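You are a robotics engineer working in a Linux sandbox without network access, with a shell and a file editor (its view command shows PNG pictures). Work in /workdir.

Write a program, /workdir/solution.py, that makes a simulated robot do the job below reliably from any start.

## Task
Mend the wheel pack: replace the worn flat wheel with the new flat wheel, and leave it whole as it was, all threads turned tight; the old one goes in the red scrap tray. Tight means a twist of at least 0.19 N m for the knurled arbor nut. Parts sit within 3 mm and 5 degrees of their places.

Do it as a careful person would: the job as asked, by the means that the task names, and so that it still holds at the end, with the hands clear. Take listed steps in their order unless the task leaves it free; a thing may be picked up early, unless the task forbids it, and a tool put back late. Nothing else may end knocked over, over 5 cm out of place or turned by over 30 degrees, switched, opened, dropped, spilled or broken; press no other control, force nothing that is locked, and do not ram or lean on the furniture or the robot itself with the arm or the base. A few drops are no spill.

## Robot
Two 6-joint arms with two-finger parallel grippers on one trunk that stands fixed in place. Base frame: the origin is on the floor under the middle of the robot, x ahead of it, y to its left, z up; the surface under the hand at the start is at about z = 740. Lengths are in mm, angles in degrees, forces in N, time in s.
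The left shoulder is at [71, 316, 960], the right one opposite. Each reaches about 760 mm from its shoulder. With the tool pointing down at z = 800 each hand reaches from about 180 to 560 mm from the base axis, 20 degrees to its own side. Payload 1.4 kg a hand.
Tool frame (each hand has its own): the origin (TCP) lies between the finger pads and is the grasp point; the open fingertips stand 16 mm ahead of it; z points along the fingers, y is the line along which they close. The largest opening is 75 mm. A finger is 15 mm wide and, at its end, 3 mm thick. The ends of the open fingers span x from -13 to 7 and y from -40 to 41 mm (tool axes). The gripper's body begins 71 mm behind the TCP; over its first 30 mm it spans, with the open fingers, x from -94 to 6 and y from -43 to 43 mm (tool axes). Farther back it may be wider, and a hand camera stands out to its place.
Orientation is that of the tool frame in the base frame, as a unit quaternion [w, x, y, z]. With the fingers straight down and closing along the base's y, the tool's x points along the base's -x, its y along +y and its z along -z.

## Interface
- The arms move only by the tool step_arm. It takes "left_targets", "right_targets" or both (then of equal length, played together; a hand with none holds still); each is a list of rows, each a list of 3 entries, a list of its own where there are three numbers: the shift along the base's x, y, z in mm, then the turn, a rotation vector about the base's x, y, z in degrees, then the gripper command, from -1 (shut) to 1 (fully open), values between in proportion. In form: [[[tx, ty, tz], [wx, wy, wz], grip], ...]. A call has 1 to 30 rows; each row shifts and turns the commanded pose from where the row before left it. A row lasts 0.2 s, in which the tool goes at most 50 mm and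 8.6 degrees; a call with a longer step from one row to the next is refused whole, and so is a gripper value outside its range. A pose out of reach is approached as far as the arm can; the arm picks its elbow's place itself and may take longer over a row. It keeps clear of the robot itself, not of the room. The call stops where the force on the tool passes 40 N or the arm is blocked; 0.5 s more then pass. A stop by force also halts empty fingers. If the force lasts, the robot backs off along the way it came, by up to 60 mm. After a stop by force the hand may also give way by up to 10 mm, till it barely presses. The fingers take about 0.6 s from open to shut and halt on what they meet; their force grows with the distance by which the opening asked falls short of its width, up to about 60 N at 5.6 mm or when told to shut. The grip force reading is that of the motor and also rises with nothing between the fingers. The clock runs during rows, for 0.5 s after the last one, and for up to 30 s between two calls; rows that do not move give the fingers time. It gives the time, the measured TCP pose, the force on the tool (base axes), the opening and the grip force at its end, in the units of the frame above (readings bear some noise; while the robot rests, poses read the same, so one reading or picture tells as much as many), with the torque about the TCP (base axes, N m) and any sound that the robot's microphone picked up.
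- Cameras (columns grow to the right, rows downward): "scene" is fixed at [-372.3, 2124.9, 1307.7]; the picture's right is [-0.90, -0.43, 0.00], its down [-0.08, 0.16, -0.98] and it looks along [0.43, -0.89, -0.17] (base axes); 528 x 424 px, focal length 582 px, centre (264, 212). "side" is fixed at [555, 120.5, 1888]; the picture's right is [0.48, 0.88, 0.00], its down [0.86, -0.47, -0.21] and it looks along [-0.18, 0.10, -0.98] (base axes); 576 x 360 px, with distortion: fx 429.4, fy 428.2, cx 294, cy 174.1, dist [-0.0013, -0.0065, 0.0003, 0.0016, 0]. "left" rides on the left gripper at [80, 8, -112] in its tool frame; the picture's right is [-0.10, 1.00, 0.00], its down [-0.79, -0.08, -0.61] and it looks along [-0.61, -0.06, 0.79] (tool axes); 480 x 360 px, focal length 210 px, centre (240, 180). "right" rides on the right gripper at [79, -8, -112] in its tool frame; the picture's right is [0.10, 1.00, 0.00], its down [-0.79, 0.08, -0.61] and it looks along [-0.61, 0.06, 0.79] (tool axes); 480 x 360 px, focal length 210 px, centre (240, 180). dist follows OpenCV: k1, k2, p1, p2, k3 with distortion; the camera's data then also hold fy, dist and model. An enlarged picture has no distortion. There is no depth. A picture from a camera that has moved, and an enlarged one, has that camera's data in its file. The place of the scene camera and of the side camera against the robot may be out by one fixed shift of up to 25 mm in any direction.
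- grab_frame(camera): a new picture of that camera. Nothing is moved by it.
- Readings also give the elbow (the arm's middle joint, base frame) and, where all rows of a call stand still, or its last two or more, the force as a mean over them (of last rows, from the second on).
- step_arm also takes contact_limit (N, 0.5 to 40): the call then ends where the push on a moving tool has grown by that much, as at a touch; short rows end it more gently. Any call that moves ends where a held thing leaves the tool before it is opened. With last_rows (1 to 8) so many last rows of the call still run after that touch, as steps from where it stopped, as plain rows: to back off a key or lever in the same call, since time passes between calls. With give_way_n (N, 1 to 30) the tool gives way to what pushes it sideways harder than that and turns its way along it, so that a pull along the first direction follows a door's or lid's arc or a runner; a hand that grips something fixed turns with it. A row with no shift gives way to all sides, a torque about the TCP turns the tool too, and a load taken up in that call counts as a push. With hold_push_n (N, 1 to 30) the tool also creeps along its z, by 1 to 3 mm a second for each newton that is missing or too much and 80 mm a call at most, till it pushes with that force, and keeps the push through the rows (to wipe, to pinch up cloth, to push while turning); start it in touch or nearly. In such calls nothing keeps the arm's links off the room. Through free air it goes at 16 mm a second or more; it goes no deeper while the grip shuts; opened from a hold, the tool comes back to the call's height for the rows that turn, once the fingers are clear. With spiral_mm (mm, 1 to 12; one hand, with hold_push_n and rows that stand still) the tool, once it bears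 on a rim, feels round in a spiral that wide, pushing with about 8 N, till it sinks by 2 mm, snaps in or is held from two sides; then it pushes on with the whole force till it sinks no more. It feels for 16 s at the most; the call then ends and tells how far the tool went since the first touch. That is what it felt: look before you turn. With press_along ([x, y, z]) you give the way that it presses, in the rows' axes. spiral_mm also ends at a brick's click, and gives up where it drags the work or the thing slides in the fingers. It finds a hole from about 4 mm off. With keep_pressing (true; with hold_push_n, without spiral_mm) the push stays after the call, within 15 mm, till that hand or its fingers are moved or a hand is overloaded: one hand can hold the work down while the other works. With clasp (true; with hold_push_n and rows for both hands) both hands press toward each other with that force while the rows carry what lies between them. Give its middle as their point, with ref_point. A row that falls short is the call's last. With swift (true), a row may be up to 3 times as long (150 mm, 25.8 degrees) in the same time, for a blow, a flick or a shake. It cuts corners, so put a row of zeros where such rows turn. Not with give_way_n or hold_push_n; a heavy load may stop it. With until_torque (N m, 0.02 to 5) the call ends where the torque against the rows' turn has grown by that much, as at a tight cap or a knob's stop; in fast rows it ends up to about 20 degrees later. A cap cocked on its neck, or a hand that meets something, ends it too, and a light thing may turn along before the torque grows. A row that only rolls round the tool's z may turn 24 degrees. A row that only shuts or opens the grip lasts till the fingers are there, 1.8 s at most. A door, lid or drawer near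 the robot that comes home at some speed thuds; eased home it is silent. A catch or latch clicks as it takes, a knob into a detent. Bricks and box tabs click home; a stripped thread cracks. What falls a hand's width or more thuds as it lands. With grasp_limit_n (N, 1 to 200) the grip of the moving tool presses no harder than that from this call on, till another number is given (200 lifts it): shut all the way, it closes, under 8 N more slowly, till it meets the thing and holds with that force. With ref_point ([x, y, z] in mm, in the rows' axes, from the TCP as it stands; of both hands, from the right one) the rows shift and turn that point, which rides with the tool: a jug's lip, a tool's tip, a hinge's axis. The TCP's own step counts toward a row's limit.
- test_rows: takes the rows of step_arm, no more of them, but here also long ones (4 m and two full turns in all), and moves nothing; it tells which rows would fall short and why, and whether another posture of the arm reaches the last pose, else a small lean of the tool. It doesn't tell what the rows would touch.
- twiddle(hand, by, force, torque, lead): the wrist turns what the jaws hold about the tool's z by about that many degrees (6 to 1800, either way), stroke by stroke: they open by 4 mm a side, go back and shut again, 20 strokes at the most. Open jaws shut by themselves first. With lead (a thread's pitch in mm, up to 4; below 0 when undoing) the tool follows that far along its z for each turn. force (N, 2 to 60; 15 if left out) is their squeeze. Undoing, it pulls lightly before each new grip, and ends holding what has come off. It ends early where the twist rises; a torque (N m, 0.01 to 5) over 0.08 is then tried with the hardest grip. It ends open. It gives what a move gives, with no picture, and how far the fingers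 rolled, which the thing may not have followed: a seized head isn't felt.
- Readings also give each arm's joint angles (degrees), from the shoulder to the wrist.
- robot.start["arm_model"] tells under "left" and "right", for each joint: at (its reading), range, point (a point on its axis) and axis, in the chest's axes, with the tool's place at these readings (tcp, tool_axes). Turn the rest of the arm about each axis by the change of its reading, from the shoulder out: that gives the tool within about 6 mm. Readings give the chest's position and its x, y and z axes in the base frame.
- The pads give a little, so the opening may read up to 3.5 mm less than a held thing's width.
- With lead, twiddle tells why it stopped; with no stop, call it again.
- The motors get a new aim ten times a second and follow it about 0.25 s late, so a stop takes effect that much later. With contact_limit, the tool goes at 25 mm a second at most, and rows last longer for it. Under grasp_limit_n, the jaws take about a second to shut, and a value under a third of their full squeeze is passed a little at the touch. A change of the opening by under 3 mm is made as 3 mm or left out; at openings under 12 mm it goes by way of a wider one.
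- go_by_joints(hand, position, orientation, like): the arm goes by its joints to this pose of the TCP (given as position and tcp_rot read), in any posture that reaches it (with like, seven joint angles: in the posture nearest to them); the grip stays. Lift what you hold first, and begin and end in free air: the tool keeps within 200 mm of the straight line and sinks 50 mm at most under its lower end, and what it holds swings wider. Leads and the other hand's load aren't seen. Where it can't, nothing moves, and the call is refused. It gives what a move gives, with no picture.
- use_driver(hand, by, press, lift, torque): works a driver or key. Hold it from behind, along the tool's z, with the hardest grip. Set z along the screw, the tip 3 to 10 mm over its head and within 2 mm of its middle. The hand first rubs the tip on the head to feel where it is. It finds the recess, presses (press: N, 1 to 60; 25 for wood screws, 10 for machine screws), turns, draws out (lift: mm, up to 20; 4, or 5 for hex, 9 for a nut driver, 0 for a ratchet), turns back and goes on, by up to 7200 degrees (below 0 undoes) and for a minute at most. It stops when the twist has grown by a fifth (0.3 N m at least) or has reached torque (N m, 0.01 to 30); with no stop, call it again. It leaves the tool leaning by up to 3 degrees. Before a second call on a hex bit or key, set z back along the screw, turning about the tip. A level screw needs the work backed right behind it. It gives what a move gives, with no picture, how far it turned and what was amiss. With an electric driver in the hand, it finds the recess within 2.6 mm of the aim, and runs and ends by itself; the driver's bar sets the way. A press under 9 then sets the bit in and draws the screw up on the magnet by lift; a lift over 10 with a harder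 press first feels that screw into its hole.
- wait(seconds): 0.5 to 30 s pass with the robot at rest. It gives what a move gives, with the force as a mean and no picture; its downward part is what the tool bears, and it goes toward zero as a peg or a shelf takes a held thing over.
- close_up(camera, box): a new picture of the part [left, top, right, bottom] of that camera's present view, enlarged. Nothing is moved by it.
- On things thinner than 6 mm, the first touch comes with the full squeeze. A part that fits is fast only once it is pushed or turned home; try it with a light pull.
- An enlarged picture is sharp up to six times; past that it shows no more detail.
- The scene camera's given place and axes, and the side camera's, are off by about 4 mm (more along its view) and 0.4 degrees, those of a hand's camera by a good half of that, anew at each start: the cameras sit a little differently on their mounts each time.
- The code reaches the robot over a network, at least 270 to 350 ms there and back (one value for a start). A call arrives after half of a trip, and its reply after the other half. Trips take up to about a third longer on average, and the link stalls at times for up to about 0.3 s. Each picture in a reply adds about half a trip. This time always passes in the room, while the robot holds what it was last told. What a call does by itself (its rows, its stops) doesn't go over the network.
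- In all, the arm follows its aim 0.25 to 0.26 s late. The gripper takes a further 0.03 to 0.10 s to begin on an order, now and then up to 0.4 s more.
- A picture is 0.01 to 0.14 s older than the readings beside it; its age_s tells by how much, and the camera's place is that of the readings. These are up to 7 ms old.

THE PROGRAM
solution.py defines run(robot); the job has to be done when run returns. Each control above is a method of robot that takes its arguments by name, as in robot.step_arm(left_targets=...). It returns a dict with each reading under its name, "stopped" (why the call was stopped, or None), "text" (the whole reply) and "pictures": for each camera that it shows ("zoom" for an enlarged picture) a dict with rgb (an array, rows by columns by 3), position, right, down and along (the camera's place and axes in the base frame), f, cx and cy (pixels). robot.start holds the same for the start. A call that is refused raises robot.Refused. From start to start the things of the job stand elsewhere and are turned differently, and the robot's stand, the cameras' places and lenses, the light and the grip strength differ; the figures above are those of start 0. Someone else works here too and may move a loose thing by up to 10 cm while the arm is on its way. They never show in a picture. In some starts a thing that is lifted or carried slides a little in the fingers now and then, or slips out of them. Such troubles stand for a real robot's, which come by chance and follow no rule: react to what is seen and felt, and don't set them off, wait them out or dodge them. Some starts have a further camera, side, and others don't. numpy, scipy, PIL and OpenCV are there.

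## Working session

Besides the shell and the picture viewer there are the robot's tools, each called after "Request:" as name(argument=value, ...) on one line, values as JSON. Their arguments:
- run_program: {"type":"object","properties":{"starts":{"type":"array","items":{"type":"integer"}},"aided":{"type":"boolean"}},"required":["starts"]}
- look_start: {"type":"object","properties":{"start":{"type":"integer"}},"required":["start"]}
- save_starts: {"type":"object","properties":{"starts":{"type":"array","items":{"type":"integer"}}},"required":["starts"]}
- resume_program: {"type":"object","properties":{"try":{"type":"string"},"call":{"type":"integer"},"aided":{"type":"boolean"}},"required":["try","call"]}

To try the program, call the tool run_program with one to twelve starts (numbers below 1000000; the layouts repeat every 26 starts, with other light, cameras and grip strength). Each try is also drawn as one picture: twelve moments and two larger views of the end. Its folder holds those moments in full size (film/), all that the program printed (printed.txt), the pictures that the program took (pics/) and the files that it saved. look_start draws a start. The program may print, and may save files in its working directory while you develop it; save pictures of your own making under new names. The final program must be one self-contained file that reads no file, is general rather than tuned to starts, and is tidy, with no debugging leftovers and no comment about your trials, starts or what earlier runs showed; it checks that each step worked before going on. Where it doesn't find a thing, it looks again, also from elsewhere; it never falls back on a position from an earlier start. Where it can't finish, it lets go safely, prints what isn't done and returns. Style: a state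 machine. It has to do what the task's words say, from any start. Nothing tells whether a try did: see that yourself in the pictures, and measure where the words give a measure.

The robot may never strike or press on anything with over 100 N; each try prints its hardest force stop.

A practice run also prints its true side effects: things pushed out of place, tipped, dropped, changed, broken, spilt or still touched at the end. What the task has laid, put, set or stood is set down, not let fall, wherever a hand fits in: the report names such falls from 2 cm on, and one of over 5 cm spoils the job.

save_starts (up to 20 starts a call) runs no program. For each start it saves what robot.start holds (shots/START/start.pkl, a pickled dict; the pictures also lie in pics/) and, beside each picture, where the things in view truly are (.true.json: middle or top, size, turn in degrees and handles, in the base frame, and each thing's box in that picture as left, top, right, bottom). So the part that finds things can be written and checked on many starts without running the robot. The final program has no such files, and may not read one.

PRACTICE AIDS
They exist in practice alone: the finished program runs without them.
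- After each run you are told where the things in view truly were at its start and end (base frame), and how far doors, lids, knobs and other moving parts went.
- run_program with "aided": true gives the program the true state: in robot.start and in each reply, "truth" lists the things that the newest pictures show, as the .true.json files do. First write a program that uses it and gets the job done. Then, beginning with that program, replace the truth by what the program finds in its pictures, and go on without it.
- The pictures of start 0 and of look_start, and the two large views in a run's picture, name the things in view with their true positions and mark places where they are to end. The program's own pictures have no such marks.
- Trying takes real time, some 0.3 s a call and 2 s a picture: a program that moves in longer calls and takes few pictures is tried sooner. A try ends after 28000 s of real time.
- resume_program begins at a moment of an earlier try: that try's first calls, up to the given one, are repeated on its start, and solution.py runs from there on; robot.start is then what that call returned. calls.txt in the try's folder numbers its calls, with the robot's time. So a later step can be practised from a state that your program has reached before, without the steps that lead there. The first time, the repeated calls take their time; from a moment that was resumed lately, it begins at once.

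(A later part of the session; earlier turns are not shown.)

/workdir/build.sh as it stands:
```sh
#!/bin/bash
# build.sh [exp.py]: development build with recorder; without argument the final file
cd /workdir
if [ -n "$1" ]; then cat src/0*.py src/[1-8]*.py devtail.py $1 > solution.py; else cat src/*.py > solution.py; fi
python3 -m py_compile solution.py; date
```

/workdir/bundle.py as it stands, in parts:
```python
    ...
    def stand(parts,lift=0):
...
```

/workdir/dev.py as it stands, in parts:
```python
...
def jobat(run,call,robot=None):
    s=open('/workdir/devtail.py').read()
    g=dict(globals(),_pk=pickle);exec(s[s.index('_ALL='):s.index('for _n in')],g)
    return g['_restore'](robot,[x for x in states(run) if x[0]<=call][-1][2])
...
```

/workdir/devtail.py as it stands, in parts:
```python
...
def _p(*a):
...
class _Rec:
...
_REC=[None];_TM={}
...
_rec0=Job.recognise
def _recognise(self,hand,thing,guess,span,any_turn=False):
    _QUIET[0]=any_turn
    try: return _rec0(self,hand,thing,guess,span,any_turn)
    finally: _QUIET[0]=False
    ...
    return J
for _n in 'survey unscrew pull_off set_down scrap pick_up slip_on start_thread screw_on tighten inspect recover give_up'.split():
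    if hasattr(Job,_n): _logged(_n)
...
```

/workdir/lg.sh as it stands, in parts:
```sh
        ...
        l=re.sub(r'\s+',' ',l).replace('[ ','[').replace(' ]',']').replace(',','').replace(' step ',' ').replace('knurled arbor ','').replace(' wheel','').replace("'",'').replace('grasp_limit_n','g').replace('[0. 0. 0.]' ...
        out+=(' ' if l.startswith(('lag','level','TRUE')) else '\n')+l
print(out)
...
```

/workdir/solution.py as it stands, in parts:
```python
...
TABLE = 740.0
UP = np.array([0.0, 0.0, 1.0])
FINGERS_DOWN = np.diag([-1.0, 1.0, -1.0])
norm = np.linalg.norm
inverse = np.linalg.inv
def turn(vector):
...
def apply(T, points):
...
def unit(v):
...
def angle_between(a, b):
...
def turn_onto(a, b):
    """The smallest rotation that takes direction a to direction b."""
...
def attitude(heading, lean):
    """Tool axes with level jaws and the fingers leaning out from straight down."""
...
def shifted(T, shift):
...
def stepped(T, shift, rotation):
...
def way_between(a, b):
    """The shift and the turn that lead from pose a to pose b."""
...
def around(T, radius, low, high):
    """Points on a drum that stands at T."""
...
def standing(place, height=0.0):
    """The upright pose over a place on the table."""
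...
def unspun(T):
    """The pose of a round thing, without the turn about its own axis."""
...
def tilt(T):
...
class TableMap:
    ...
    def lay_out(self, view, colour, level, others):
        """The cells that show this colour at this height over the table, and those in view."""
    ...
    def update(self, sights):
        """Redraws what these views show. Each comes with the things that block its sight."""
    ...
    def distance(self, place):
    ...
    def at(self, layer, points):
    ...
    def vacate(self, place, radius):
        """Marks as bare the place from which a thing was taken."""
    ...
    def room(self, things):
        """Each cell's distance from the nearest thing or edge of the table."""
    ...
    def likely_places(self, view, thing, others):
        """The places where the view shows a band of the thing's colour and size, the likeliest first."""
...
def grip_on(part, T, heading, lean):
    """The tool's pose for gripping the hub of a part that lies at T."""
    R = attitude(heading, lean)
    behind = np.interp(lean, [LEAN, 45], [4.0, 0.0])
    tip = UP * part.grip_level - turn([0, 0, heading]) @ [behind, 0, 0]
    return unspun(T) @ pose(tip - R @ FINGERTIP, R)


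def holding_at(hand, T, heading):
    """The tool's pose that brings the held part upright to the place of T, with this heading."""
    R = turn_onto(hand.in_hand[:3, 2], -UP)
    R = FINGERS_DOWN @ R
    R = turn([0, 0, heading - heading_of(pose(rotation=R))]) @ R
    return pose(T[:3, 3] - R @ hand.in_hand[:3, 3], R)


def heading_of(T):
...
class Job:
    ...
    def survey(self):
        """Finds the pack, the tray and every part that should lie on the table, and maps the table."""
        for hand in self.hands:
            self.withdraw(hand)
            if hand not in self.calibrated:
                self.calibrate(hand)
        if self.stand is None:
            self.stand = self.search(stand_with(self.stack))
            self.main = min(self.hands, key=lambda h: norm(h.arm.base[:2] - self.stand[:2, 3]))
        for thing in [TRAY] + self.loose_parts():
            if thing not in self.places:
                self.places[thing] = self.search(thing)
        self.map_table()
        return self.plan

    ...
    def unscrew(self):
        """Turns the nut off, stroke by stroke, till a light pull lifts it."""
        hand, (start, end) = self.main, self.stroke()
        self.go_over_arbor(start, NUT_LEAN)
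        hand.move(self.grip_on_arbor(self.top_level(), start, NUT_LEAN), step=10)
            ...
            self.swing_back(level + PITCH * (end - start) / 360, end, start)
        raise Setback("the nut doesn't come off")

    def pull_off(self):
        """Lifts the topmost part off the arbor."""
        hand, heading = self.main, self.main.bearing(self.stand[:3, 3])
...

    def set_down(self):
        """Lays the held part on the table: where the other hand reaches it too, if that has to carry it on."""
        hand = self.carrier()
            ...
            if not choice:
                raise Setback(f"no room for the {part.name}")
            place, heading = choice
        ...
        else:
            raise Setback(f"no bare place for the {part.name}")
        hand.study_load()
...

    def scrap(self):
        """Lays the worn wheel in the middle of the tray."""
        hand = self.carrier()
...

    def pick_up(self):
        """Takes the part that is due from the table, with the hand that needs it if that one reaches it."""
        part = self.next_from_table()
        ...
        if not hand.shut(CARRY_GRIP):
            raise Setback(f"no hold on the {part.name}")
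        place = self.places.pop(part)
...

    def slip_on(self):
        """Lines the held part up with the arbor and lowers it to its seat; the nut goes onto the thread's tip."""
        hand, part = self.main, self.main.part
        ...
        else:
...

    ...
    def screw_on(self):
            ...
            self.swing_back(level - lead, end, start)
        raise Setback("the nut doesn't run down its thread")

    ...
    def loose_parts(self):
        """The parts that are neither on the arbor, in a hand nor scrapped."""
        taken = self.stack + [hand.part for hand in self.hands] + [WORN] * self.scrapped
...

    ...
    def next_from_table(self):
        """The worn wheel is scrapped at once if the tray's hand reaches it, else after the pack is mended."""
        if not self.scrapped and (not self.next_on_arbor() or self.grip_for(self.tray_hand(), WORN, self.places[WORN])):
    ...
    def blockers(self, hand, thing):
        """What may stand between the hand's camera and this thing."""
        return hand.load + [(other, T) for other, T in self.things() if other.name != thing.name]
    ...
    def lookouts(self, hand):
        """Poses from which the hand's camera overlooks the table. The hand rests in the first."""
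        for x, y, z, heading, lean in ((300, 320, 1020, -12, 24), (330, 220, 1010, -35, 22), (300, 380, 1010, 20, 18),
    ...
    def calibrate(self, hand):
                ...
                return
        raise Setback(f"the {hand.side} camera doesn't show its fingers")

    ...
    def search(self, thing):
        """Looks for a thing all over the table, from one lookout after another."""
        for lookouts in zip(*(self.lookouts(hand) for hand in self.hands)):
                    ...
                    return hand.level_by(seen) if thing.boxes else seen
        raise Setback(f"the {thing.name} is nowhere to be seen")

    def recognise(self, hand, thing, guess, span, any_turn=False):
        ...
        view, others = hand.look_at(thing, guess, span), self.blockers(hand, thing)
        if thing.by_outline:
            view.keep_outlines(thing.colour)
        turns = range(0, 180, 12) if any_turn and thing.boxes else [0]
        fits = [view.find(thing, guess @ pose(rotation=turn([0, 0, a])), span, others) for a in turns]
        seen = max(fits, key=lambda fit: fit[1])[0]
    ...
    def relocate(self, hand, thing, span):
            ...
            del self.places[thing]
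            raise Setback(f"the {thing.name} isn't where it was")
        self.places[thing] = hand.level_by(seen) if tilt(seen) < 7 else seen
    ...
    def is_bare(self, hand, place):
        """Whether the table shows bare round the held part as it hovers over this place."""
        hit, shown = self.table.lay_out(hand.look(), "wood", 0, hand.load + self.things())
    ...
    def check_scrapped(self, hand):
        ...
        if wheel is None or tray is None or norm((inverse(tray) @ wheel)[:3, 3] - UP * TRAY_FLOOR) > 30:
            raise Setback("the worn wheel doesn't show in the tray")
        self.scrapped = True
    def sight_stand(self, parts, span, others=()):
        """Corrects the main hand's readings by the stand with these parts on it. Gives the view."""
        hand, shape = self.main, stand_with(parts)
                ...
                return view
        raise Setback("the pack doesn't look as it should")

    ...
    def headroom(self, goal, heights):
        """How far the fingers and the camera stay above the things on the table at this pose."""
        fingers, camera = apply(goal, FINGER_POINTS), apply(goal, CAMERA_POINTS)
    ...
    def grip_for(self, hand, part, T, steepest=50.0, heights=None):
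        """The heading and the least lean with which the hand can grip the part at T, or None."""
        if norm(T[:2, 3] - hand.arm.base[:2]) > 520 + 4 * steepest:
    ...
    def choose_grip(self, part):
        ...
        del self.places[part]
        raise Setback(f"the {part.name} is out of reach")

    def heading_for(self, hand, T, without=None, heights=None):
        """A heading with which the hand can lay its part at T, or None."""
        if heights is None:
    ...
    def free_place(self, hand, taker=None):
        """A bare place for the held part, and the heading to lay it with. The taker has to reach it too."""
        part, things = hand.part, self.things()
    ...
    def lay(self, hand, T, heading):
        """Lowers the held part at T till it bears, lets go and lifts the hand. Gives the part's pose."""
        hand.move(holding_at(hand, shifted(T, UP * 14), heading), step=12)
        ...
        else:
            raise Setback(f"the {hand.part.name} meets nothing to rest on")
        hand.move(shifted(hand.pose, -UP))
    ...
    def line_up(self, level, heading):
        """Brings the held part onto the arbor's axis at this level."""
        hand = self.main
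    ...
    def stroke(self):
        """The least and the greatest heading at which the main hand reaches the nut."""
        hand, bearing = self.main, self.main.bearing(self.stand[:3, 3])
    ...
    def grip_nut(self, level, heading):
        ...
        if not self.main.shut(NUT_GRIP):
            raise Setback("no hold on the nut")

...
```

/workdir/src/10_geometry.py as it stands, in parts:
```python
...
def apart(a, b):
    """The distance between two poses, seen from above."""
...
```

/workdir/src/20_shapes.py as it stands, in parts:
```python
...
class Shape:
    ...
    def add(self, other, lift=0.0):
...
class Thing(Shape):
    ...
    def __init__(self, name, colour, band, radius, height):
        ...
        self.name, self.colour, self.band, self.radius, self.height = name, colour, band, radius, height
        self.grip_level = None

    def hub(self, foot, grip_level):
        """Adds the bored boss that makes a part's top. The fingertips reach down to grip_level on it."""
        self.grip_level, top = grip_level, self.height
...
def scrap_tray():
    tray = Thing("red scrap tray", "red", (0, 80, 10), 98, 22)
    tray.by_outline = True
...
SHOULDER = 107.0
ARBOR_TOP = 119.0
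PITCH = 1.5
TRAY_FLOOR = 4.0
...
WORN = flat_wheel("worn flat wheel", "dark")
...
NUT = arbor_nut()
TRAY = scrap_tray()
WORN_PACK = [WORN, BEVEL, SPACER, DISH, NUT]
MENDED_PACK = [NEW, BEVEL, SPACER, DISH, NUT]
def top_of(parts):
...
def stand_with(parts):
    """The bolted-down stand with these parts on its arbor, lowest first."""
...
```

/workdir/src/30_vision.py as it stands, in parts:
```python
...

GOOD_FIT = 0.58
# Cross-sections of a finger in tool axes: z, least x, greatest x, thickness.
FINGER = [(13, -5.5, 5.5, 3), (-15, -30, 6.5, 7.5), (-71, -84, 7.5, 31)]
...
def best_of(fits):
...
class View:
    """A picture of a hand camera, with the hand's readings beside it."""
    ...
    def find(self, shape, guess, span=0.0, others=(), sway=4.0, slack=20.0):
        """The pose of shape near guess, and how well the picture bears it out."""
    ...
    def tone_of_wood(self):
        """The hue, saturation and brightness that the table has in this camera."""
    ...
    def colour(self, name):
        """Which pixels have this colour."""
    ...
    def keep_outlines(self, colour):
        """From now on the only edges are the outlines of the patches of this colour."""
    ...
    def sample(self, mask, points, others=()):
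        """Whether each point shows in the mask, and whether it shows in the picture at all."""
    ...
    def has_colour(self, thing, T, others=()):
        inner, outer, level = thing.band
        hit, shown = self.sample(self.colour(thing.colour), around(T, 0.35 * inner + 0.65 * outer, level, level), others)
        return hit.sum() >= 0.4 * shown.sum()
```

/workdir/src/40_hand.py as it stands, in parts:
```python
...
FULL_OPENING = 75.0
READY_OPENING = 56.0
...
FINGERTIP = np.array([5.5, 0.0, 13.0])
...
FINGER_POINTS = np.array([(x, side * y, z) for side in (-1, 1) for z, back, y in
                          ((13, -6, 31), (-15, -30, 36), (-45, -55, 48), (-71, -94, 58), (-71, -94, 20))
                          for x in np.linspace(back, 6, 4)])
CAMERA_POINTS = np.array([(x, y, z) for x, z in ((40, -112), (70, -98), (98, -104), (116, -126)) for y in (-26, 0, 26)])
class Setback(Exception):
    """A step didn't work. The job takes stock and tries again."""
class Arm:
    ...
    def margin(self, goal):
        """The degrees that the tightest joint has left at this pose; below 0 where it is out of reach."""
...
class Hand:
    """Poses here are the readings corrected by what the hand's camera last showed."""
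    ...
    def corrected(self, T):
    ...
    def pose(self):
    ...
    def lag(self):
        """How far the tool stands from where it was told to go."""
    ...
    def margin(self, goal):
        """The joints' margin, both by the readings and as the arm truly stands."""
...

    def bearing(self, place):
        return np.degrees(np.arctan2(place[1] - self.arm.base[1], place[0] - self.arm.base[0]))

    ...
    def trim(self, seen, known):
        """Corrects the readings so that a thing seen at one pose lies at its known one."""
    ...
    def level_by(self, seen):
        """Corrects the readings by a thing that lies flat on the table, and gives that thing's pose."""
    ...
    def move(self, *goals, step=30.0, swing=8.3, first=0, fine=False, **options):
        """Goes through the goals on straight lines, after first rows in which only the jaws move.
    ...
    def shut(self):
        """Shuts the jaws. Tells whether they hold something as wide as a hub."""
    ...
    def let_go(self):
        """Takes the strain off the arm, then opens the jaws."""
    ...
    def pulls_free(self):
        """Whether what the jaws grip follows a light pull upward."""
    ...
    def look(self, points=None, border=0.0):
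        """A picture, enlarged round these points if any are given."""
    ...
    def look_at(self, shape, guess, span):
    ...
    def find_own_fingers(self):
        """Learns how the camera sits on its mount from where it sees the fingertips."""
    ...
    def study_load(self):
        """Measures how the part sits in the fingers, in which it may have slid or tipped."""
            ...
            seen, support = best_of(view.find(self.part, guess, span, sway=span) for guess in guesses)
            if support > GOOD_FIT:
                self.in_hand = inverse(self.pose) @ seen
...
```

```bash
cd /workdir && cat > src/50_job.py <<'EOF'
# --------------------------------------------------------------------------
# The job. Each state is a method that does one step, checks it and gives
# the next state.
# --------------------------------------------------------------------------

LEAN = 18.0
NUT_LEAN = 15.0
STEEPEST_AT_ARBOR = 27.0
STEEPEST = 48.0
NUT_LOOSE = ARBOR_TOP - 1       # the level at which the nut rests on the thread's tip
TIGHT = 0.19
TIGHTEN_TO = TIGHT + 0.4        # the reading also holds the wrist's own friction
MOST_SETBACKS = 16
SPINS = [pose(rotation=turn([0, 0, a])) for a in range(0, 180, 12)]
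TIPS = [pose(UP * tip / 2, turn(turn([0, 0, a]) @ [tip, 0, 0])) for tip, every in ((14, 60), (28, 45)) for a in range(0, 360, every)]


def grip_on(part, T, heading, lean):
    """The tool's pose for gripping the hub of a part that lies at T."""
    R = attitude(heading, lean)
    behind = np.interp(lean, [LEAN, 45], [4.0, 0.0])
    tip = UP * part.grip_level - turn([0, 0, heading]) @ [behind, 0, 0]
    return unspun(T) @ pose(tip - R @ FINGERTIP, R)


def holding_at(hand, T, heading):
    """The tool's pose that brings the held part upright to the place of T, with this heading."""
    R = FINGERS_DOWN @ turn_onto(hand.in_hand[:3, 2], -UP)
    R = turn([0, 0, heading - heading_of(R)]) @ R
    return pose(T[:3, 3] - R @ hand.in_hand[:3, 3], R)


class Job:
    def __init__(self, robot):
        self.robot = robot
        self.hands = [Hand(robot, "left"), Hand(robot, "right")]
        self.main = self.hands[0]       # the hand that works at the arbor
        self.table = TableMap()
        self.stand = None               # the stand's pose
        self.stack = list(WORN_PACK)    # the parts on the arbor, lowest first
        self.places = {}                # the poses of the loose things
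        self.strays = {}                # where each part that got away was last
        self.calibrated = set()
        self.rest_trims = {}            # the corrections of each hand's readings at its resting place
        self.twist = 0.0                # the twist that the nut has been given
        self.scrapped = self.misthreaded = self.inspected = False
        self.setbacks = 0

    def run(self, state):
        while state:
            try:
                state = state()
            except (Setback, self.robot.Refused) as setback:
                print(f"Setback in {state.__name__}: {setback}")
                self.setbacks += 1
                state = self.recover if self.setbacks < MOST_SETBACKS + 6 else self.report

    # ---- States ----------------------------------------------------------

    def survey(self):
        """Finds the pack, the tray and every part that should lie on the table, and maps the table."""
        for hand in self.hands:
            self.withdraw(hand)
            if hand not in self.calibrated:
                self.calibrate(hand)
        if self.stand is None:
            self.stand = self.search(stand_with(self.stack))
            self.main = self.nearest_hand(self.stand)
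        for thing in self.missing():
            self.places[thing] = self.search(thing)
        for hand in self.hands:
            self.withdraw(hand)
            self.rest_trims.setdefault(hand, (hand.shift, hand.twist))
        self.table.update([(hand.look(), self.things()) for hand in self.hands])
        return self.plan

    def plan(self):
        """Chooses the next step from where the things are."""
        hand = self.carrier()
        if self.setbacks >= MOST_SETBACKS:
            return self.give_up
        if hand and hand.part is WORN and TRAY in self.places and self.heading_for_tray(hand) is not None:
            return self.scrap
        if hand is self.main and hand.part is self.next_on_arbor() and self.holds_squarely(hand):
            return self.slip_on
        if hand:
            return self.set_down
        if self.strays:
            return self.trace
        if self.stand is None or self.missing():
            return self.survey
        if self.in_the_way():
            return self.pick_up
        if WORN in self.stack or (NUT in self.stack and self.misthreaded):
            return self.unscrew if NUT in self.stack else self.pull_off
        if NUT in self.stack and self.twist < TIGHTEN_TO:
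            return self.screw_on
        return self.pick_up if self.loose_parts() else self.inspect

    def unscrew(self):
        """Turns the nut off, stroke by stroke, till a light pull lifts it."""
        hand = self.main
        self.twist = 0.0
        start, end = self.go_to_nut()
        for _ in range(int(10 * 360 / (end - start))):
            level = self.grip_nut(start)
            hand.move(*self.arc(level, end, PITCH))
            level = min(NUT_LOOSE, level + PITCH * (end - start) / 360)
            if level > NUT_LOOSE - 1.0 and hand.pulls_free():
                self.misthreaded = False
                self.lift_off(NUT_LEAN)
                return self.plan
            self.swing_round(level, start)
        raise Setback("the nut doesn't come off")

    def pull_off(self):
        """Lifts the topmost part off the arbor."""
        hand, heading = self.main, self.go_over_arbor(LEAN)
        hand.move(self.grip_on_arbor(self.top_level() + 3, heading, LEAN), step=12)
        self.close_on(hand, self.stack[-1], lambda: self.grip_on_arbor(self.top_level(), heading, LEAN))
        self.lift_off(LEAN)
        return self.plan

    def set_down(self):
        """Lays the held part on the table: where the other hand reaches it too, if that has to carry it on."""
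        hand = self.carrier()
        part, taker = hand.part, self.user_of(hand.part)
        for _ in range(4):
            choice = (taker is not hand and self.free_place(hand, taker)) or self.free_place(hand)
            if not choice:
                raise Setback(f"no room for the {part.name}")
            place, heading = choice
            self.travel(hand, holding_at(hand, standing(place, 40), heading))
            if self.is_bare(hand, place):
                break
        else:
            raise Setback(f"no bare place for the {part.name}")
        hand.study_load()
        self.places[part] = self.lay(hand, standing(place), heading)
        self.relocate(hand, part, 12)
        return self.plan

    def scrap(self):
        """Lays the worn wheel in the middle of the tray."""
        hand = self.carrier()
        heading = self.heading_for_tray(hand)
        self.travel(hand, holding_at(hand, shifted(self.places[TRAY], UP * 55), heading))
        hand.study_load()
        hand.move(holding_at(hand, shifted(self.relocate(hand, TRAY, 30), UP * 42), heading))
        self.places[WORN] = self.lay(hand, shifted(self.relocate(hand, TRAY, 10), UP * TRAY_FLOOR), heading)
        self.check_scrapped(hand)
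        return self.plan

    def pick_up(self):
        """Takes the part that is due from the table, with the hand that needs it if that one reaches it."""
        part = self.in_the_way() or self.next_from_table()
        hand, heading, lean = self.choose_grip(part)
        hand.jaws = READY_OPENING
        self.travel(hand, shifted(grip_on(part, self.places[part], heading, lean), UP * 38))
        hand.move(shifted(grip_on(part, self.relocate(hand, part, 30), heading, lean), UP * 20))
        hand.move(shifted(grip_on(part, self.relocate(hand, part, 8), heading, lean), UP * 1), step=8)
        self.close_on(hand, part, lambda: grip_on(part, self.relocate(hand, part, 6), heading, lean))
        place = self.places.pop(part)
        hand.part, hand.in_hand = part, inverse(grip_on(part, place, heading, lean)) @ place
        self.table.vacate(place[:3, 3], part.radius + 10)
        hand.move(shifted(hand.pose, UP * 36), step=8)
        hand.study_load()
        return self.plan

    def slip_on(self):
        """Lines the held part up with the arbor and lowers it to its seat; the nut goes onto the thread's tip."""
        hand, part = self.main, self.main.part
        heading = self.stroke()[1] - 25 if part is NUT else hand.bearing(self.stand)
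        seat = NUT_LOOSE if part is NUT else top_of(self.stack)
        self.travel(hand, holding_at(hand, self.on_arbor(ARBOR_TOP + 18), heading))
        hand.study_load()
        self.sight_stand(self.stack, 20)
        self.line_up(ARBOR_TOP + 4, heading, 0.7 if part is NUT else 1.1)
        self.push_down(seat, heading)
        if part is NUT:
            return self.start_thread
        hand.let_go()
        self.stack.append(part)
        hand.move(shifted(hand.pose, UP * 15), step=10)
        self.top_level()
        return self.plan

    def start_thread(self):
        """Gives the nut its first stroke under a light push, and lets go only if the thread has taken."""
        hand = self.main
        headings = np.arange(heading_of(hand.pose), self.stroke()[0], -6)
        hand.move(*[holding_at(hand, self.on_arbor(NUT_LOOSE - 4), heading) for heading in headings])
        threaded = hand.pose
        if hand.pulls_free():
            raise Setback("the nut's thread didn't take")
        hand.move(threaded)
        hand.let_go()
        self.stack.append(NUT)
        return self.plan

    def screw_on(self):
        """Runs the nut down its thread till it is near its seat or gets stiff."""
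        end, start = self.go_to_nut(clockwise=True)
        lead, seat = PITCH * (start - end) / 360, top_of(self.stack[:-1])
        for _ in range(int(10 * 360 / (start - end))):
            level = self.grip_nut(start)
            if level < seat + lead + 0.5 or self.main.move(*self.arc(level, end, PITCH), until_torque=0.35):
                return self.tighten
            self.swing_round(level - lead, start)
        self.misthreaded = True
        raise Setback("the nut doesn't run down its thread")

    def tighten(self):
        """Turns the gripped nut home in short steps, feeling the twist after each."""
        hand, (end, start), seat = self.main, self.stroke(), top_of(self.stack[:-1])
        level = self.top_level()
        for _ in range(6):
            while heading_of(hand.pose) > end + 10 and hand.torque < TIGHTEN_TO:
                step = 10 if hand.torque < TIGHT else 2
                hand.move(*self.arc(level, heading_of(hand.corrected(hand.aim)) - step), swing=4)
            twist = hand.torque
            hand.let_go()
            if twist >= TIGHTEN_TO:
                break
            self.swing_round(level, start)
            level = self.grip_nut(start)
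        else:
            raise Setback("the nut doesn't get tight")
        if self.top_level() > seat + 1.0:
            self.misthreaded = True
            raise Setback("the nut has jammed above its seat")
        self.twist = twist
        return self.plan

    def inspect(self):
        """Looks the mended pack and the tray over, and leaves the hands clear."""
        hand = self.main
        self.go_over_arbor(LEAN)
        if self.top_level() > top_of(self.stack[:-1]) + 1.5:
            self.twist = 0.0
            raise Setback("the nut is off its seat")
        for hand in self.hands:
            self.withdraw(hand)
        self.check_scrapped(self.nearest_hand(self.places[TRAY]))
        self.inspected = True
        return self.report

    def recover(self):
        """After a setback: notes a part that got away, opens empty jaws and lifts the hands clear."""
        for hand in self.hands:
            if hand.part and not hand.grips_hub:
                self.strays[hand.part], hand.part = hand.held, None
            if hand.jaws == 0 and not hand.part:
                hand.let_go()
            lowest = hand.held if hand.part else hand.pose @ pose(FINGERTIP)
            at_arbor = self.stand is not None and apart(lowest, self.stand) < 30
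            rise = TABLE + (ARBOR_TOP + 18 if at_arbor else 45) - lowest[2, 3]
            if rise > 0:
                hand.move(self.within_reach(hand, shifted(hand.pose, UP * rise)), step=6)
        return self.plan

    def trace(self):
        """Looks for a part that got away: on the arbor, then round the place where it was last, from three sides."""
        part, last = next(iter(self.strays.items()))
        hand = self.nearest_hand(last)
        hand.jaws = FULL_OPENING
        for swerve in (0, 50, -50):
            heading = hand.bearing(last) + swerve
            over = shifted(standing(last[:3, 3]), turn([0, 0, heading]) @ [-15, 0, 175 if apart(last, self.stand) < 160 else 130])
            self.travel(hand, self.within_reach(hand, pose(over[:3, 3], attitude(heading, 24))))
            if hand is self.main and apart(last, self.stand) < 80 and self.is_seated(part):
                break
            seen = self.spot(hand, part, last)
            if seen is not None:
                self.places[part] = seen
                break
        del self.strays[part]
        return self.plan

    def give_up(self):
        """Lays down what is still held and takes the hands away."""
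        hand = self.carrier()
        if hand:
            place, heading = self.free_place(hand) or (hand.held[:2, 3], heading_of(hand.pose))
            rest = standing(place, self.table.at(self.table.heights(self.things(), 20), place))
            self.travel(hand, holding_at(hand, shifted(rest, UP * 40), heading))
            self.lay(hand, rest, heading)
        for hand in self.hands:
            self.withdraw(hand)
        return self.report

    def report(self):
        undone = [f"the {part.name} isn't on the arbor" for part in MENDED_PACK if part not in self.stack]
        undone += ["the nut hasn't been tightened"] * (self.twist < TIGHTEN_TO)
        undone += ["the worn wheel isn't in the scrap tray"] * (not self.scrapped)
        undone += ["the last check is missing"] * (not self.inspected)
        if undone:
            print("Not done: " + "; ".join(undone) + ".")
        else:
            print(f"Done: the pack is mended, its nut read {self.twist:.2f} N m, and the worn wheel is in the tray.")

    # ---- What is where ---------------------------------------------------

    def other(self, hand):
        return self.hands[1 - self.hands.index(hand)]

    def carrier(self):
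        return next((hand for hand in self.hands if hand.part), None)

    def nearest_hand(self, T):
        return min(self.hands, key=lambda hand: norm(hand.arm.base[:2] - T[:2, 3]))

    def user_of(self, part):
        """The hand that has to bring this part to its last place."""
        return self.nearest_hand(self.places[TRAY]) if part is WORN and TRAY in self.places else self.main

    def holds_squarely(self, hand):
        """Whether the part sits in the fingers at a lean that suits the work at the arbor."""
        return angle_between(hand.in_hand[:3, 2], attitude(0, LEAN + 2)[2]) < 12

    def loose_parts(self):
        """The parts that are neither on the arbor, in a hand nor scrapped."""
        taken = self.stack + [hand.part for hand in self.hands] + [WORN] * self.scrapped
        return [part for part in MENDED_PACK + [WORN] if part not in taken]

    def missing(self):
        return [thing for thing in [TRAY] + self.loose_parts() if thing not in self.places]

    def next_on_arbor(self):
        return None if WORN in self.stack or NUT in self.stack else MENDED_PACK[len(self.stack)]

    def next_from_table(self):
        """The worn wheel is scrapped at once if the tray's hand reaches it, else after the pack is mended."""
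        if not self.scrapped and (not self.next_on_arbor() or self.grip_for(self.user_of(WORN), WORN, STEEPEST)):
            return WORN
        return self.next_on_arbor()

    def lies_free(self, thing, T):
        """Whether the thing lies flat at T, on nothing but the table."""
        return tilt(T) < 7 and all(apart(T, where) > thing.radius + min(other.radius, 60) - 5
                                   for other, where in self.things() if other.name != thing.name)

    def in_the_way(self):
        """A part that has come to lie on or against something else, and can be gripped there."""
        for part in self.loose_parts():
            if not self.lies_free(part, self.places[part]) and any(self.grip_for(h, part, STEEPEST) for h in self.hands):
                if not any(apart(self.places[part], T) < part.radius + other.radius and T[2, 3] > self.places[part][2, 3] + 2
                           for other, T in self.places.items() if other is not TRAY):
                    return part
        return None

    def things(self):
        fixed = [] if self.stand is None else [(stand_with(self.stack), self.stand)]
        return fixed + list(self.places.items())

    def blockers(self, hand, thing):
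        """What may stand between the hand's camera and this thing."""
        return hand.load + [(other, T) for other, T in self.things() if other.name != thing.name and other is not TRAY]

    # ---- Looking ---------------------------------------------------------

    def lookouts(self, hand):
        """Poses from which the hand's camera overlooks the table. The hand rests in the first."""
        for x, y, z, heading, lean in ((300, 320, 1020, -12, 24), (330, 220, 1010, -35, 22), (300, 380, 1010, 20, 18),
                                       (420, 260, 1000, -10, 26), (260, 280, 1000, -10, 5)):
            yield pose([x, hand.outward * y, z], attitude(hand.outward * heading, lean))

    def calibrate(self, hand):
        """Learns how the hand's camera sits, and how it renders the table's colour."""
        for lookout in self.lookouts(hand):
            self.travel(hand, lookout)
            if hand.find_own_fingers():
                hand.wood = hand.look().tone_of_wood()
                self.calibrated.add(hand)
                return
        raise Setback(f"the {hand.side} camera doesn't show its fingers")

    def search(self, thing):
        """Looks for a thing all over the table, from one lookout after another."""
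        for lookouts in zip(*(self.lookouts(hand) for hand in self.hands)):
            leads = []
            for hand, lookout in zip(self.hands, lookouts):
                self.travel(hand, lookout, alone=False)
                places = self.table.likely_places(hand.look(), thing, self.blockers(hand, thing))
                leads += [(rank, norm(place - hand.arm.base[:2]), hand, place) for rank, place in enumerate(places[:3])]
            for _, _, hand, place in sorted(leads, key=lambda lead: lead[:2]):
                seen = self.recognise(hand, thing, standing(place), 35, anyhow=True)
                if seen is not None:
                    return hand.level_by(seen) if thing.boxes else self.settled(hand, thing, seen)
        raise Setback(f"the {thing.name} is nowhere to be seen")

    def settled(self, hand, thing, seen):
        """The pose of a thing as seen; if it lies free on the table, it also serves to correct the hand's readings."""
        return hand.level_by(seen) if thing is TRAY or self.lies_free(thing, seen) else seen

    def spot(self, hand, thing, last):
        """The pose of a thing that was last seen nearby, from where the hand is; None if it doesn't show."""
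        places = self.table.likely_places(hand.look(), thing, self.blockers(hand, thing))
        guesses = [standing(place) for place in places if apart(standing(place), last) < 220][:3]
        under = self.table.at(self.table.heights(self.things(), 0, without=thing), last[:3, 3])
        for guess in guesses + [standing(last[:3, 3], min(under, SHOULDER))]:
            seen = self.recognise(hand, thing, guess, 40, anyhow=True)
            if seen is not None:
                return seen
        return None

    def recognise(self, hand, thing, guess, span, anyhow=False):
        """The pose of the thing near guess, or None. With anyhow it may also be turned, raised or tipped."""
        view, others = hand.look_at(thing, guess, span), self.blockers(hand, thing)
        if thing.by_outline:
            view.keep_outlines(thing.colour)
        rounds = [[guess]]
        if anyhow and thing.boxes:
            rounds = [[guess @ spin for spin in SPINS]]
        elif anyhow:
            ray = view.camera[:3, 3] - guess[:3, 3]
            rounds += [[shifted(guess, ray * rise / ray[2]) for rise in (-25, 25, 50, 75, 100)] + [guess @ tip for tip in TIPS]]
        for guesses in rounds:
            seen, support = best_of(view.find(thing, T, span, others, sway=8.0 if anyhow else 4.0) for T in guesses)
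            if span > 10:
                seen, support = view.find(thing, seen, 8, others)
            if support > thing.good_fit and -70 < seen[2, 3] - TABLE < 140 and view.has_colour(thing, seen, others):
                return seen
        return None

    def relocate(self, hand, thing, span):
        """Looks anew at a loose thing. It is a setback if the thing has left its place."""
        last = self.places[thing]
        seen = self.recognise(hand, thing, last, span)
        if seen is None:
            seen = self.spot(hand, thing, last)
        if seen is None:
            del self.places[thing]
            raise Setback(f"the {thing.name} isn't where it was")
        self.places[thing] = self.settled(hand, thing, seen)
        if apart(seen, last) > max(span, 15):
            self.table.vacate(last[:3, 3], thing.radius + 10)
            raise Setback(f"the {thing.name} has moved")
        return self.places[thing]

    def is_bare(self, hand, place):
        """Whether the table shows bare round the held part as it hovers over this place."""
        hit, shown = self.table.lay_out(hand.look(), "wood", 0, hand.load + self.things())
        clutter = ndimage.binary_opening(shown & ~hit, np.ones((3, 3)))
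        if not (clutter & (self.table.distance(place) < max(hand.part.radius, 35) + 8)).any():
            return True
        self.table.bare &= ~clutter
        return False

    def check_scrapped(self, hand):
        self.scrapped = False
        tray = self.relocate(hand, TRAY, 40)
        wheel = self.recognise(hand, WORN, shifted(tray, UP * TRAY_FLOOR), 20)
        self.places.pop(WORN, None)
        if wheel is None or apart(wheel, tray) > 30:
            raise Setback("the worn wheel doesn't show in the tray")
        self.scrapped = True

    def sight_stand(self, parts, span, others=()):
        """Corrects the main hand's readings by the stand with these parts on it. Gives the view."""
        hand, shape = self.main, stand_with(parts)
        for width in (span, 30):
            view = hand.look_at(stand_with(self.stack), self.stand, width)
            seen, support = view.find(shape, self.stand, width, hand.load + list(others), sway=2.0)
            if support > shape.good_fit:
                hand.trim(seen, self.stand)
                view.camera = hand.pose @ hand.mount
                return view
        raise Setback("the pack doesn't look as it should")

    def top_level(self):
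        """The height over the table of the topmost part, which has to show on its seat or its thread."""
        part, seat = self.stack[-1], top_of(self.stack[:-1])
        if part is NUT:
            view = self.sight_stand(self.stack[:-1], 8, [(NUT, self.on_arbor(z)) for z in (seat, ARBOR_TOP)])
        else:
            view = self.sight_stand(self.stack, 8)
        levels = np.arange(seat - 1.6, (NUT_LOOSE if part is NUT else seat) + 1.7, 0.2)
        level, support = best_of((z, view.support(part, inverse(view.camera) @ self.on_arbor(z), (), 0.9)) for z in levels)
        if support < part.good_fit or not view.has_colour(part, self.on_arbor(level)):
            self.strays[self.stack.pop()] = self.on_arbor(seat)
            raise Setback(f"the {part.name} doesn't show in its place on the arbor")
        return level

    def is_seated(self, part):
        """Whether a part that got away has dropped into its place on the arbor. If so, it counts to the stack."""
        below = list(self.stack)
        try:
            self.stack = below + [part]
            self.top_level()
        except Setback:
            self.stack = below
        return part in self.stack

    # ---- Choosing places and grips ---------------------------------------

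    def headroom(self, goal, heights):
        """How far the fingers and the camera stay above the things on the table at this pose."""
        fingers, camera = apply(goal, FINGER_POINTS), apply(goal, CAMERA_POINTS)
        under = self.table.at(heights, fingers)
        gaps = np.r_[(fingers[:, 2] - under)[under > 0], camera[:, 2] - self.table.at(heights, camera)]
        return gaps.min() - TABLE

    def suits(self, hand, goal, heights, spare):
        return (self.headroom(goal, heights) > spare and hand.margin(goal) > spare
                and hand.margin(shifted(goal, UP * 45)) > spare / 2)

    def stance(self, hand, part, T, steepest, heights, spare):
        """The heading and the least lean with which the hand can grip the part at T, or None."""
        if norm(T[:2, 3] - hand.arm.base[:2]) < 530 + 4 * steepest:
            for lean in np.arange(NUT_LEAN if part is NUT else LEAN, steepest + 1, 3):
                for heading in hand.bearing(T) + np.array([0, 15, -15, 30, -30, 50, -50, 75, -75]):
                    if self.suits(hand, grip_on(part, T, heading, lean), heights, spare):
                        return heading, lean
        return None

    def grip_for(self, hand, part, steepest):
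        """The stance for a loose part that leaves the most room, or None."""
        for berth, spare in ((24, 12), (12, 5), (0, 0)):
            heights = self.table.heights(self.things(), berth, without=part)
            stance = self.stance(hand, part, self.places[part], steepest, heights, spare)
            if stance or steepest < STEEPEST and berth <= 12:
                return stance
        return None

    def choose_grip(self, part):
        user = self.user_of(part)
        nearest = self.nearest_hand(self.places[part])
        for hand, steepest in ((user, STEEPEST_AT_ARBOR), (nearest, STEEPEST), (self.other(nearest), STEEPEST)):
            stance = self.grip_for(hand, part, steepest)
            if stance:
                return (hand, *stance)
        del self.places[part]
        raise Setback(f"the {part.name} is out of reach")

    def heading_for(self, hand, T, heights, spare=10):
        """A heading with which the hand can lay its part at T, or None."""
        headings = hand.bearing(T) + np.array([0, 15, -15, 30, -30, 50, -50])
        return next((h for h in headings if self.suits(hand, holding_at(hand, T, h), heights, spare)), None)

    def heading_for_tray(self, hand):
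        return self.heading_for(hand, self.places[TRAY], self.table.heights(self.things(), 12, without=TRAY), 4)

    def free_place(self, hand, taker=None):
        """A bare place for the held part, and the heading to lay it with. The taker has to reach it too."""
        part, things = hand.part, self.things()
        spare = self.table.room(things) - max(part.radius, 35)
        heights = self.table.heights(things, 20)
        wish = np.array([400.0, 0.0]) if taker else hand.arm.base[:2] + [380, hand.outward * 130]
        cost = (self.table.distance(wish) - 4 * np.minimum(spare, 45))[::4, ::4]
        usable = (spare > 15)[::4, ::4]
        for place in self.table.xy[::4, ::4][usable][np.argsort(cost[usable])][:120]:
            heading = self.heading_for(hand, standing(place), heights)
            if heading is not None and (not taker or self.stance(taker, part, standing(place), STEEPEST_AT_ARBOR, heights, 12)):
                return place, heading
        return None

    # ---- Moving ----------------------------------------------------------

    def withdraw(self, hand):
        self.travel(hand, next(self.lookouts(hand)), alone=False)
        hand.shift, hand.twist = self.rest_trims.get(hand, (hand.shift, hand.twist))

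    def travel(self, hand, goal, alone=True):
        """Goes to the goal above whatever stands between, keeping a held part low. The other hand makes way first."""
        if alone:
            self.withdraw(self.other(hand))
        start = hand.pose
        way, rotation = way_between(start, goal)
        if norm(way) < 45 and norm(rotation) < 8 and goal[2, 3] > TABLE + 220:
            return
        heights, underside = np.minimum(self.table.heights(self.things(), 28), 150), hand.underside()
        count = int(max(norm(way) / 24, norm(rotation) / 8)) + 2
        path = [stepped(start, share * way, share * rotation) for share in np.linspace(0, 1, count)]
        levels = []
        for T in path:
            points = apply(T, underside)
            clear = T[2, 3] + 18 + (TABLE + self.table.at(heights, points) - points[:, 2]).max()
            levels.append(max(clear, min(start[2, 3], goal[2, 3]) if hand.part else T[2, 3]))
        levels = ndimage.maximum_filter1d(levels, 3)
        levels = np.minimum(np.maximum.accumulate(levels), np.maximum.accumulate(levels[::-1])[::-1])
        path = [self.within_reach(hand, shifted(T, UP * (level - T[2, 3]))) for T, level in zip(path, levels)]
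        hand.move(*path, goal, step=28 if hand.part else 40)

    def within_reach(self, hand, T):
        """T, with the fingers leaning out, or else drawn toward the shoulder, as far as it takes to reach it."""
        outward = unit((T[:3, 3] - hand.arm.base) * [1, 1, 0])
        options = (stepped(T, -outward * max(0, 6 * (k - 4)), np.cross(outward, UP) * 2 * min(k, 4)) for k in range(25))
        return next((option for option in options if hand.margin(option) > 1), T)

    def close_on(self, hand, part, sight_grip):
        """Looks and corrects till the open jaws stand round the hub, then shuts them."""
        for attempt in range(6):
            grip = sight_grip()
            off = grip[:3, 3] - hand.pose[:3, 3]
            if norm(off / [1.6, 1.6, 1.0]) < 1 + 0.3 * attempt:
                if hand.shut():
                    return
                break
            if norm(off) > 10:
                break
            hand.move(grip, fine=True)
        raise Setback(f"no hold on the {part.name}")

    def lay(self, hand, T, heading):
        """Lowers the held part at T till it bears, lets go and lifts the hand. Gives the part's pose."""
        hand.move(holding_at(hand, shifted(T, UP * 16), heading), step=10)
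        free = hand.lag[2]
        for depth in range(0, 32, 4):
            hand.move(holding_at(hand, shifted(T, -UP * depth), heading), step=4)
            if hand.lag[2] > min(free, 2) + 3.5:
                break
        else:
            raise Setback(f"the {hand.part.name} meets nothing to rest on")
        laid = hand.held
        hand.let_go()
        hand.move(shifted(hand.pose, UP * 30), step=12)
        return laid

    # ---- Work at the arbor -----------------------------------------------

    def on_arbor(self, level):
        return standing(self.stand[:3, 3], level)

    def grip_on_arbor(self, level, heading, lean):
        return grip_on(self.stack[-1], self.on_arbor(level), heading, lean)

    def go_over_arbor(self, lean):
        """Brings the open jaws over the arbor, and gives their heading."""
        hand, heading = self.main, self.main.bearing(self.stand)
        hand.jaws = READY_OPENING
        level = ARBOR_TOP + (26 if NUT in self.stack else 10)
        self.travel(hand, self.within_reach(hand, self.grip_on_arbor(level, heading, lean)))
        return heading

    def lift_off(self, lean):
        """Draws the gripped part up and clear of the arbor."""
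        hand = self.main
        hand.part = self.stack.pop()
        hand.in_hand = inverse(grip_on(hand.part, pose(), 0, lean))
        hand.move(shifted(hand.pose, UP * (TABLE + ARBOR_TOP + 8 - hand.held[2, 3])), step=6)
        hand.move(holding_at(hand, self.on_arbor(ARBOR_TOP + 16), hand.bearing(self.stand)))
        hand.study_load()
        self.sight_stand(self.stack, 8)

    def sight_load(self):
        """The pose of the held part, measured against the stand."""
        self.main.study_load()
        self.sight_stand(self.stack, 6)
        return self.main.held

    def line_up(self, level, heading, tolerance):
        """Brings the held part onto the arbor's axis at this level."""
        hand = self.main
        for attempt in range(7):
            hand.move(holding_at(hand, self.on_arbor(level), heading), step=5, fine=True)
            held = self.sight_load()
            if apart(held, self.stand) < tolerance + 0.2 * attempt and tilt(held) < 1.5 + 0.2 * attempt:
                return
        raise Setback(f"the {hand.part.name} doesn't line up with the arbor")

    def push_down(self, seat, heading):
        """Lowers the held part along the arbor to its seat."""
        hand = self.main
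        level = hand.held[2, 3] - TABLE
        for _ in range(7):
            entering = level > SHOULDER - 3
            hand.move(holding_at(hand, self.on_arbor(max(seat - 3, level - (12 if entering else 20))), heading), step=3, fine=level > SHOULDER + 2)
            before, level = level, self.sight_load()[2, 3] - TABLE
            if level < seat + 1.5:
                return
            if level > before - 2:
                break
        raise Setback(f"the {hand.part.name} doesn't go down the arbor")

    def stroke(self):
        """The least and the greatest heading at which the main hand reaches the nut."""
        hand, bearing = self.main, self.main.bearing(self.stand)
        ends = []
        for way in (-1, 1):
            reach = 30
            while reach < 95 and all(hand.margin(grip_on(NUT, self.on_arbor(level), bearing + way * (reach + 5), NUT_LEAN)) > 4
                                     for level in (SHOULDER, ARBOR_TOP + 8)):
                reach += 5
            ends.append(bearing + way * reach)
        return ends

    def go_to_nut(self, clockwise=False):
        """Sets the open jaws round the nut, ready for a stroke. Gives the stroke's ends."""
        hand = self.main
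        if apart(hand.pose, self.stand) > 12 or hand.pose[2, 3] > TABLE + ARBOR_TOP + 25:
            heading = self.go_over_arbor(NUT_LEAN)
            hand.move(self.grip_on_arbor(self.top_level() + 2, heading, NUT_LEAN), step=10)
        level, ends = self.top_level(), self.stroke()
        self.swing_round(level + 1, ends[clockwise])
        return ends

    def arc(self, level, end, pitch=0.0, swing=8.0):
        """Grips on the nut from the hand's heading to another, rising with the thread's pitch."""
        start = heading_of(self.main.corrected(self.main.aim))
        headings = np.linspace(start, end, int(abs(end - start) / swing) + 2)[1:]
        return [self.grip_on_arbor(level + pitch * (h - start) / 360, h, NUT_LEAN) for h in headings]

    def grip_nut(self, heading):
        """Grips the nut, and gives its level."""
        level = self.top_level()
        self.main.move(self.grip_on_arbor(level, heading, NUT_LEAN))
        if not self.main.shut():
            raise Setback("no hold on the nut")
        return level

    def swing_round(self, level, heading):
        """Opens the jaws and takes them round the nut to this heading."""
        hand = self.main
        if hand.lag[2] < -3:
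            hand.move(hand.pose)
        hand.jaws = READY_OPENING + 6
        hand.move(*self.arc(level, heading, swing=14), swing=20, first=1, swift=True)


EOF
cat > src/90_run.py <<'EOF'
def run(robot):
    job = Job(robot)
    job.run(job.survey)
EOF
python3 - <<'EOF'
import re
p='/workdir/src/20_shapes.py';s=open(p).read()
s=s.replace('''        self.grip_level = None

''','''        self.grip_level = None
        self.good_fit = 0.53 if radius > 30 else 0.62   # the share of its edges that a picture has to bear out

''',1)
s=s.replace('(0, 80, 10), 98, 22)','(0, 82, 10), 98, 22)')
open(p,'w').write(s)
p='/workdir/src/30_vision.py';s=open(p).read()
s=s.replace("GOOD_FIT = 0.58\n","")
s=s.replace('''        inner, outer, level = thing.band
        hit, shown = self.sample''','''        if thing.by_outline:
            return True
        inner, outer, level = thing.band
        hit, shown = self.sample''')
open(p,'w').write(s)
p='/workdir/src/40_hand.py';s=open(p).read()
s=s.replace("support > GOOD_FIT","support > self.part.good_fit")
s=s.replace('''    def bearing(self, place):
        return np.degrees(np.arctan2(place[1] - self.arm.base[1], place[0] - self.arm.base[0]))''','''    def bearing(self, T):
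        """The heading from the shoulder to T."""
        return np.degrees(np.arctan2(T[1, 3] - self.arm.base[1], T[0, 3] - self.arm.base[0]))''')
open(p,'w').write(s)
p='/workdir/devtail.py';s=open(p).read()
s=s.replace("any_turn","anyhow").replace("recover give_up","recover trace give_up report")
s+='''_hc0=View.has_colour
def _hc(self,thing,T,others=()):
    ok=_hc0(self,thing,T,others)
    if not thing.by_outline:
        inner, outer, level = thing.band
        hit, shown = self.sample(self.colour(thing.colour), around(T, 0.35 * inner + 0.65 * outer, level, level), others)
        _p('    colour',thing.colour,hit.sum()//2,shown.sum()//2)
    return ok
View.has_colour=_hc
'''
open(p,'w').write(s)
EOF
sed -i "s/('lag','level','TRUE')/('lag','level','TRUE','colour')/" lg.sh
cat > exp_full.py <<'EOF'
def run(robot):
    robot=_REC[0]=_Rec(robot);J=Job(robot)
    try: J.run(J.survey)
    finally: _p(_TM,'cpu',_time.process_time())
EOF
./build.sh exp_full.py; python3 -m pyflakes solution.py 2>&1 | head
```

```text
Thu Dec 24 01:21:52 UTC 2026
python3.13: No module named pyflakes
```

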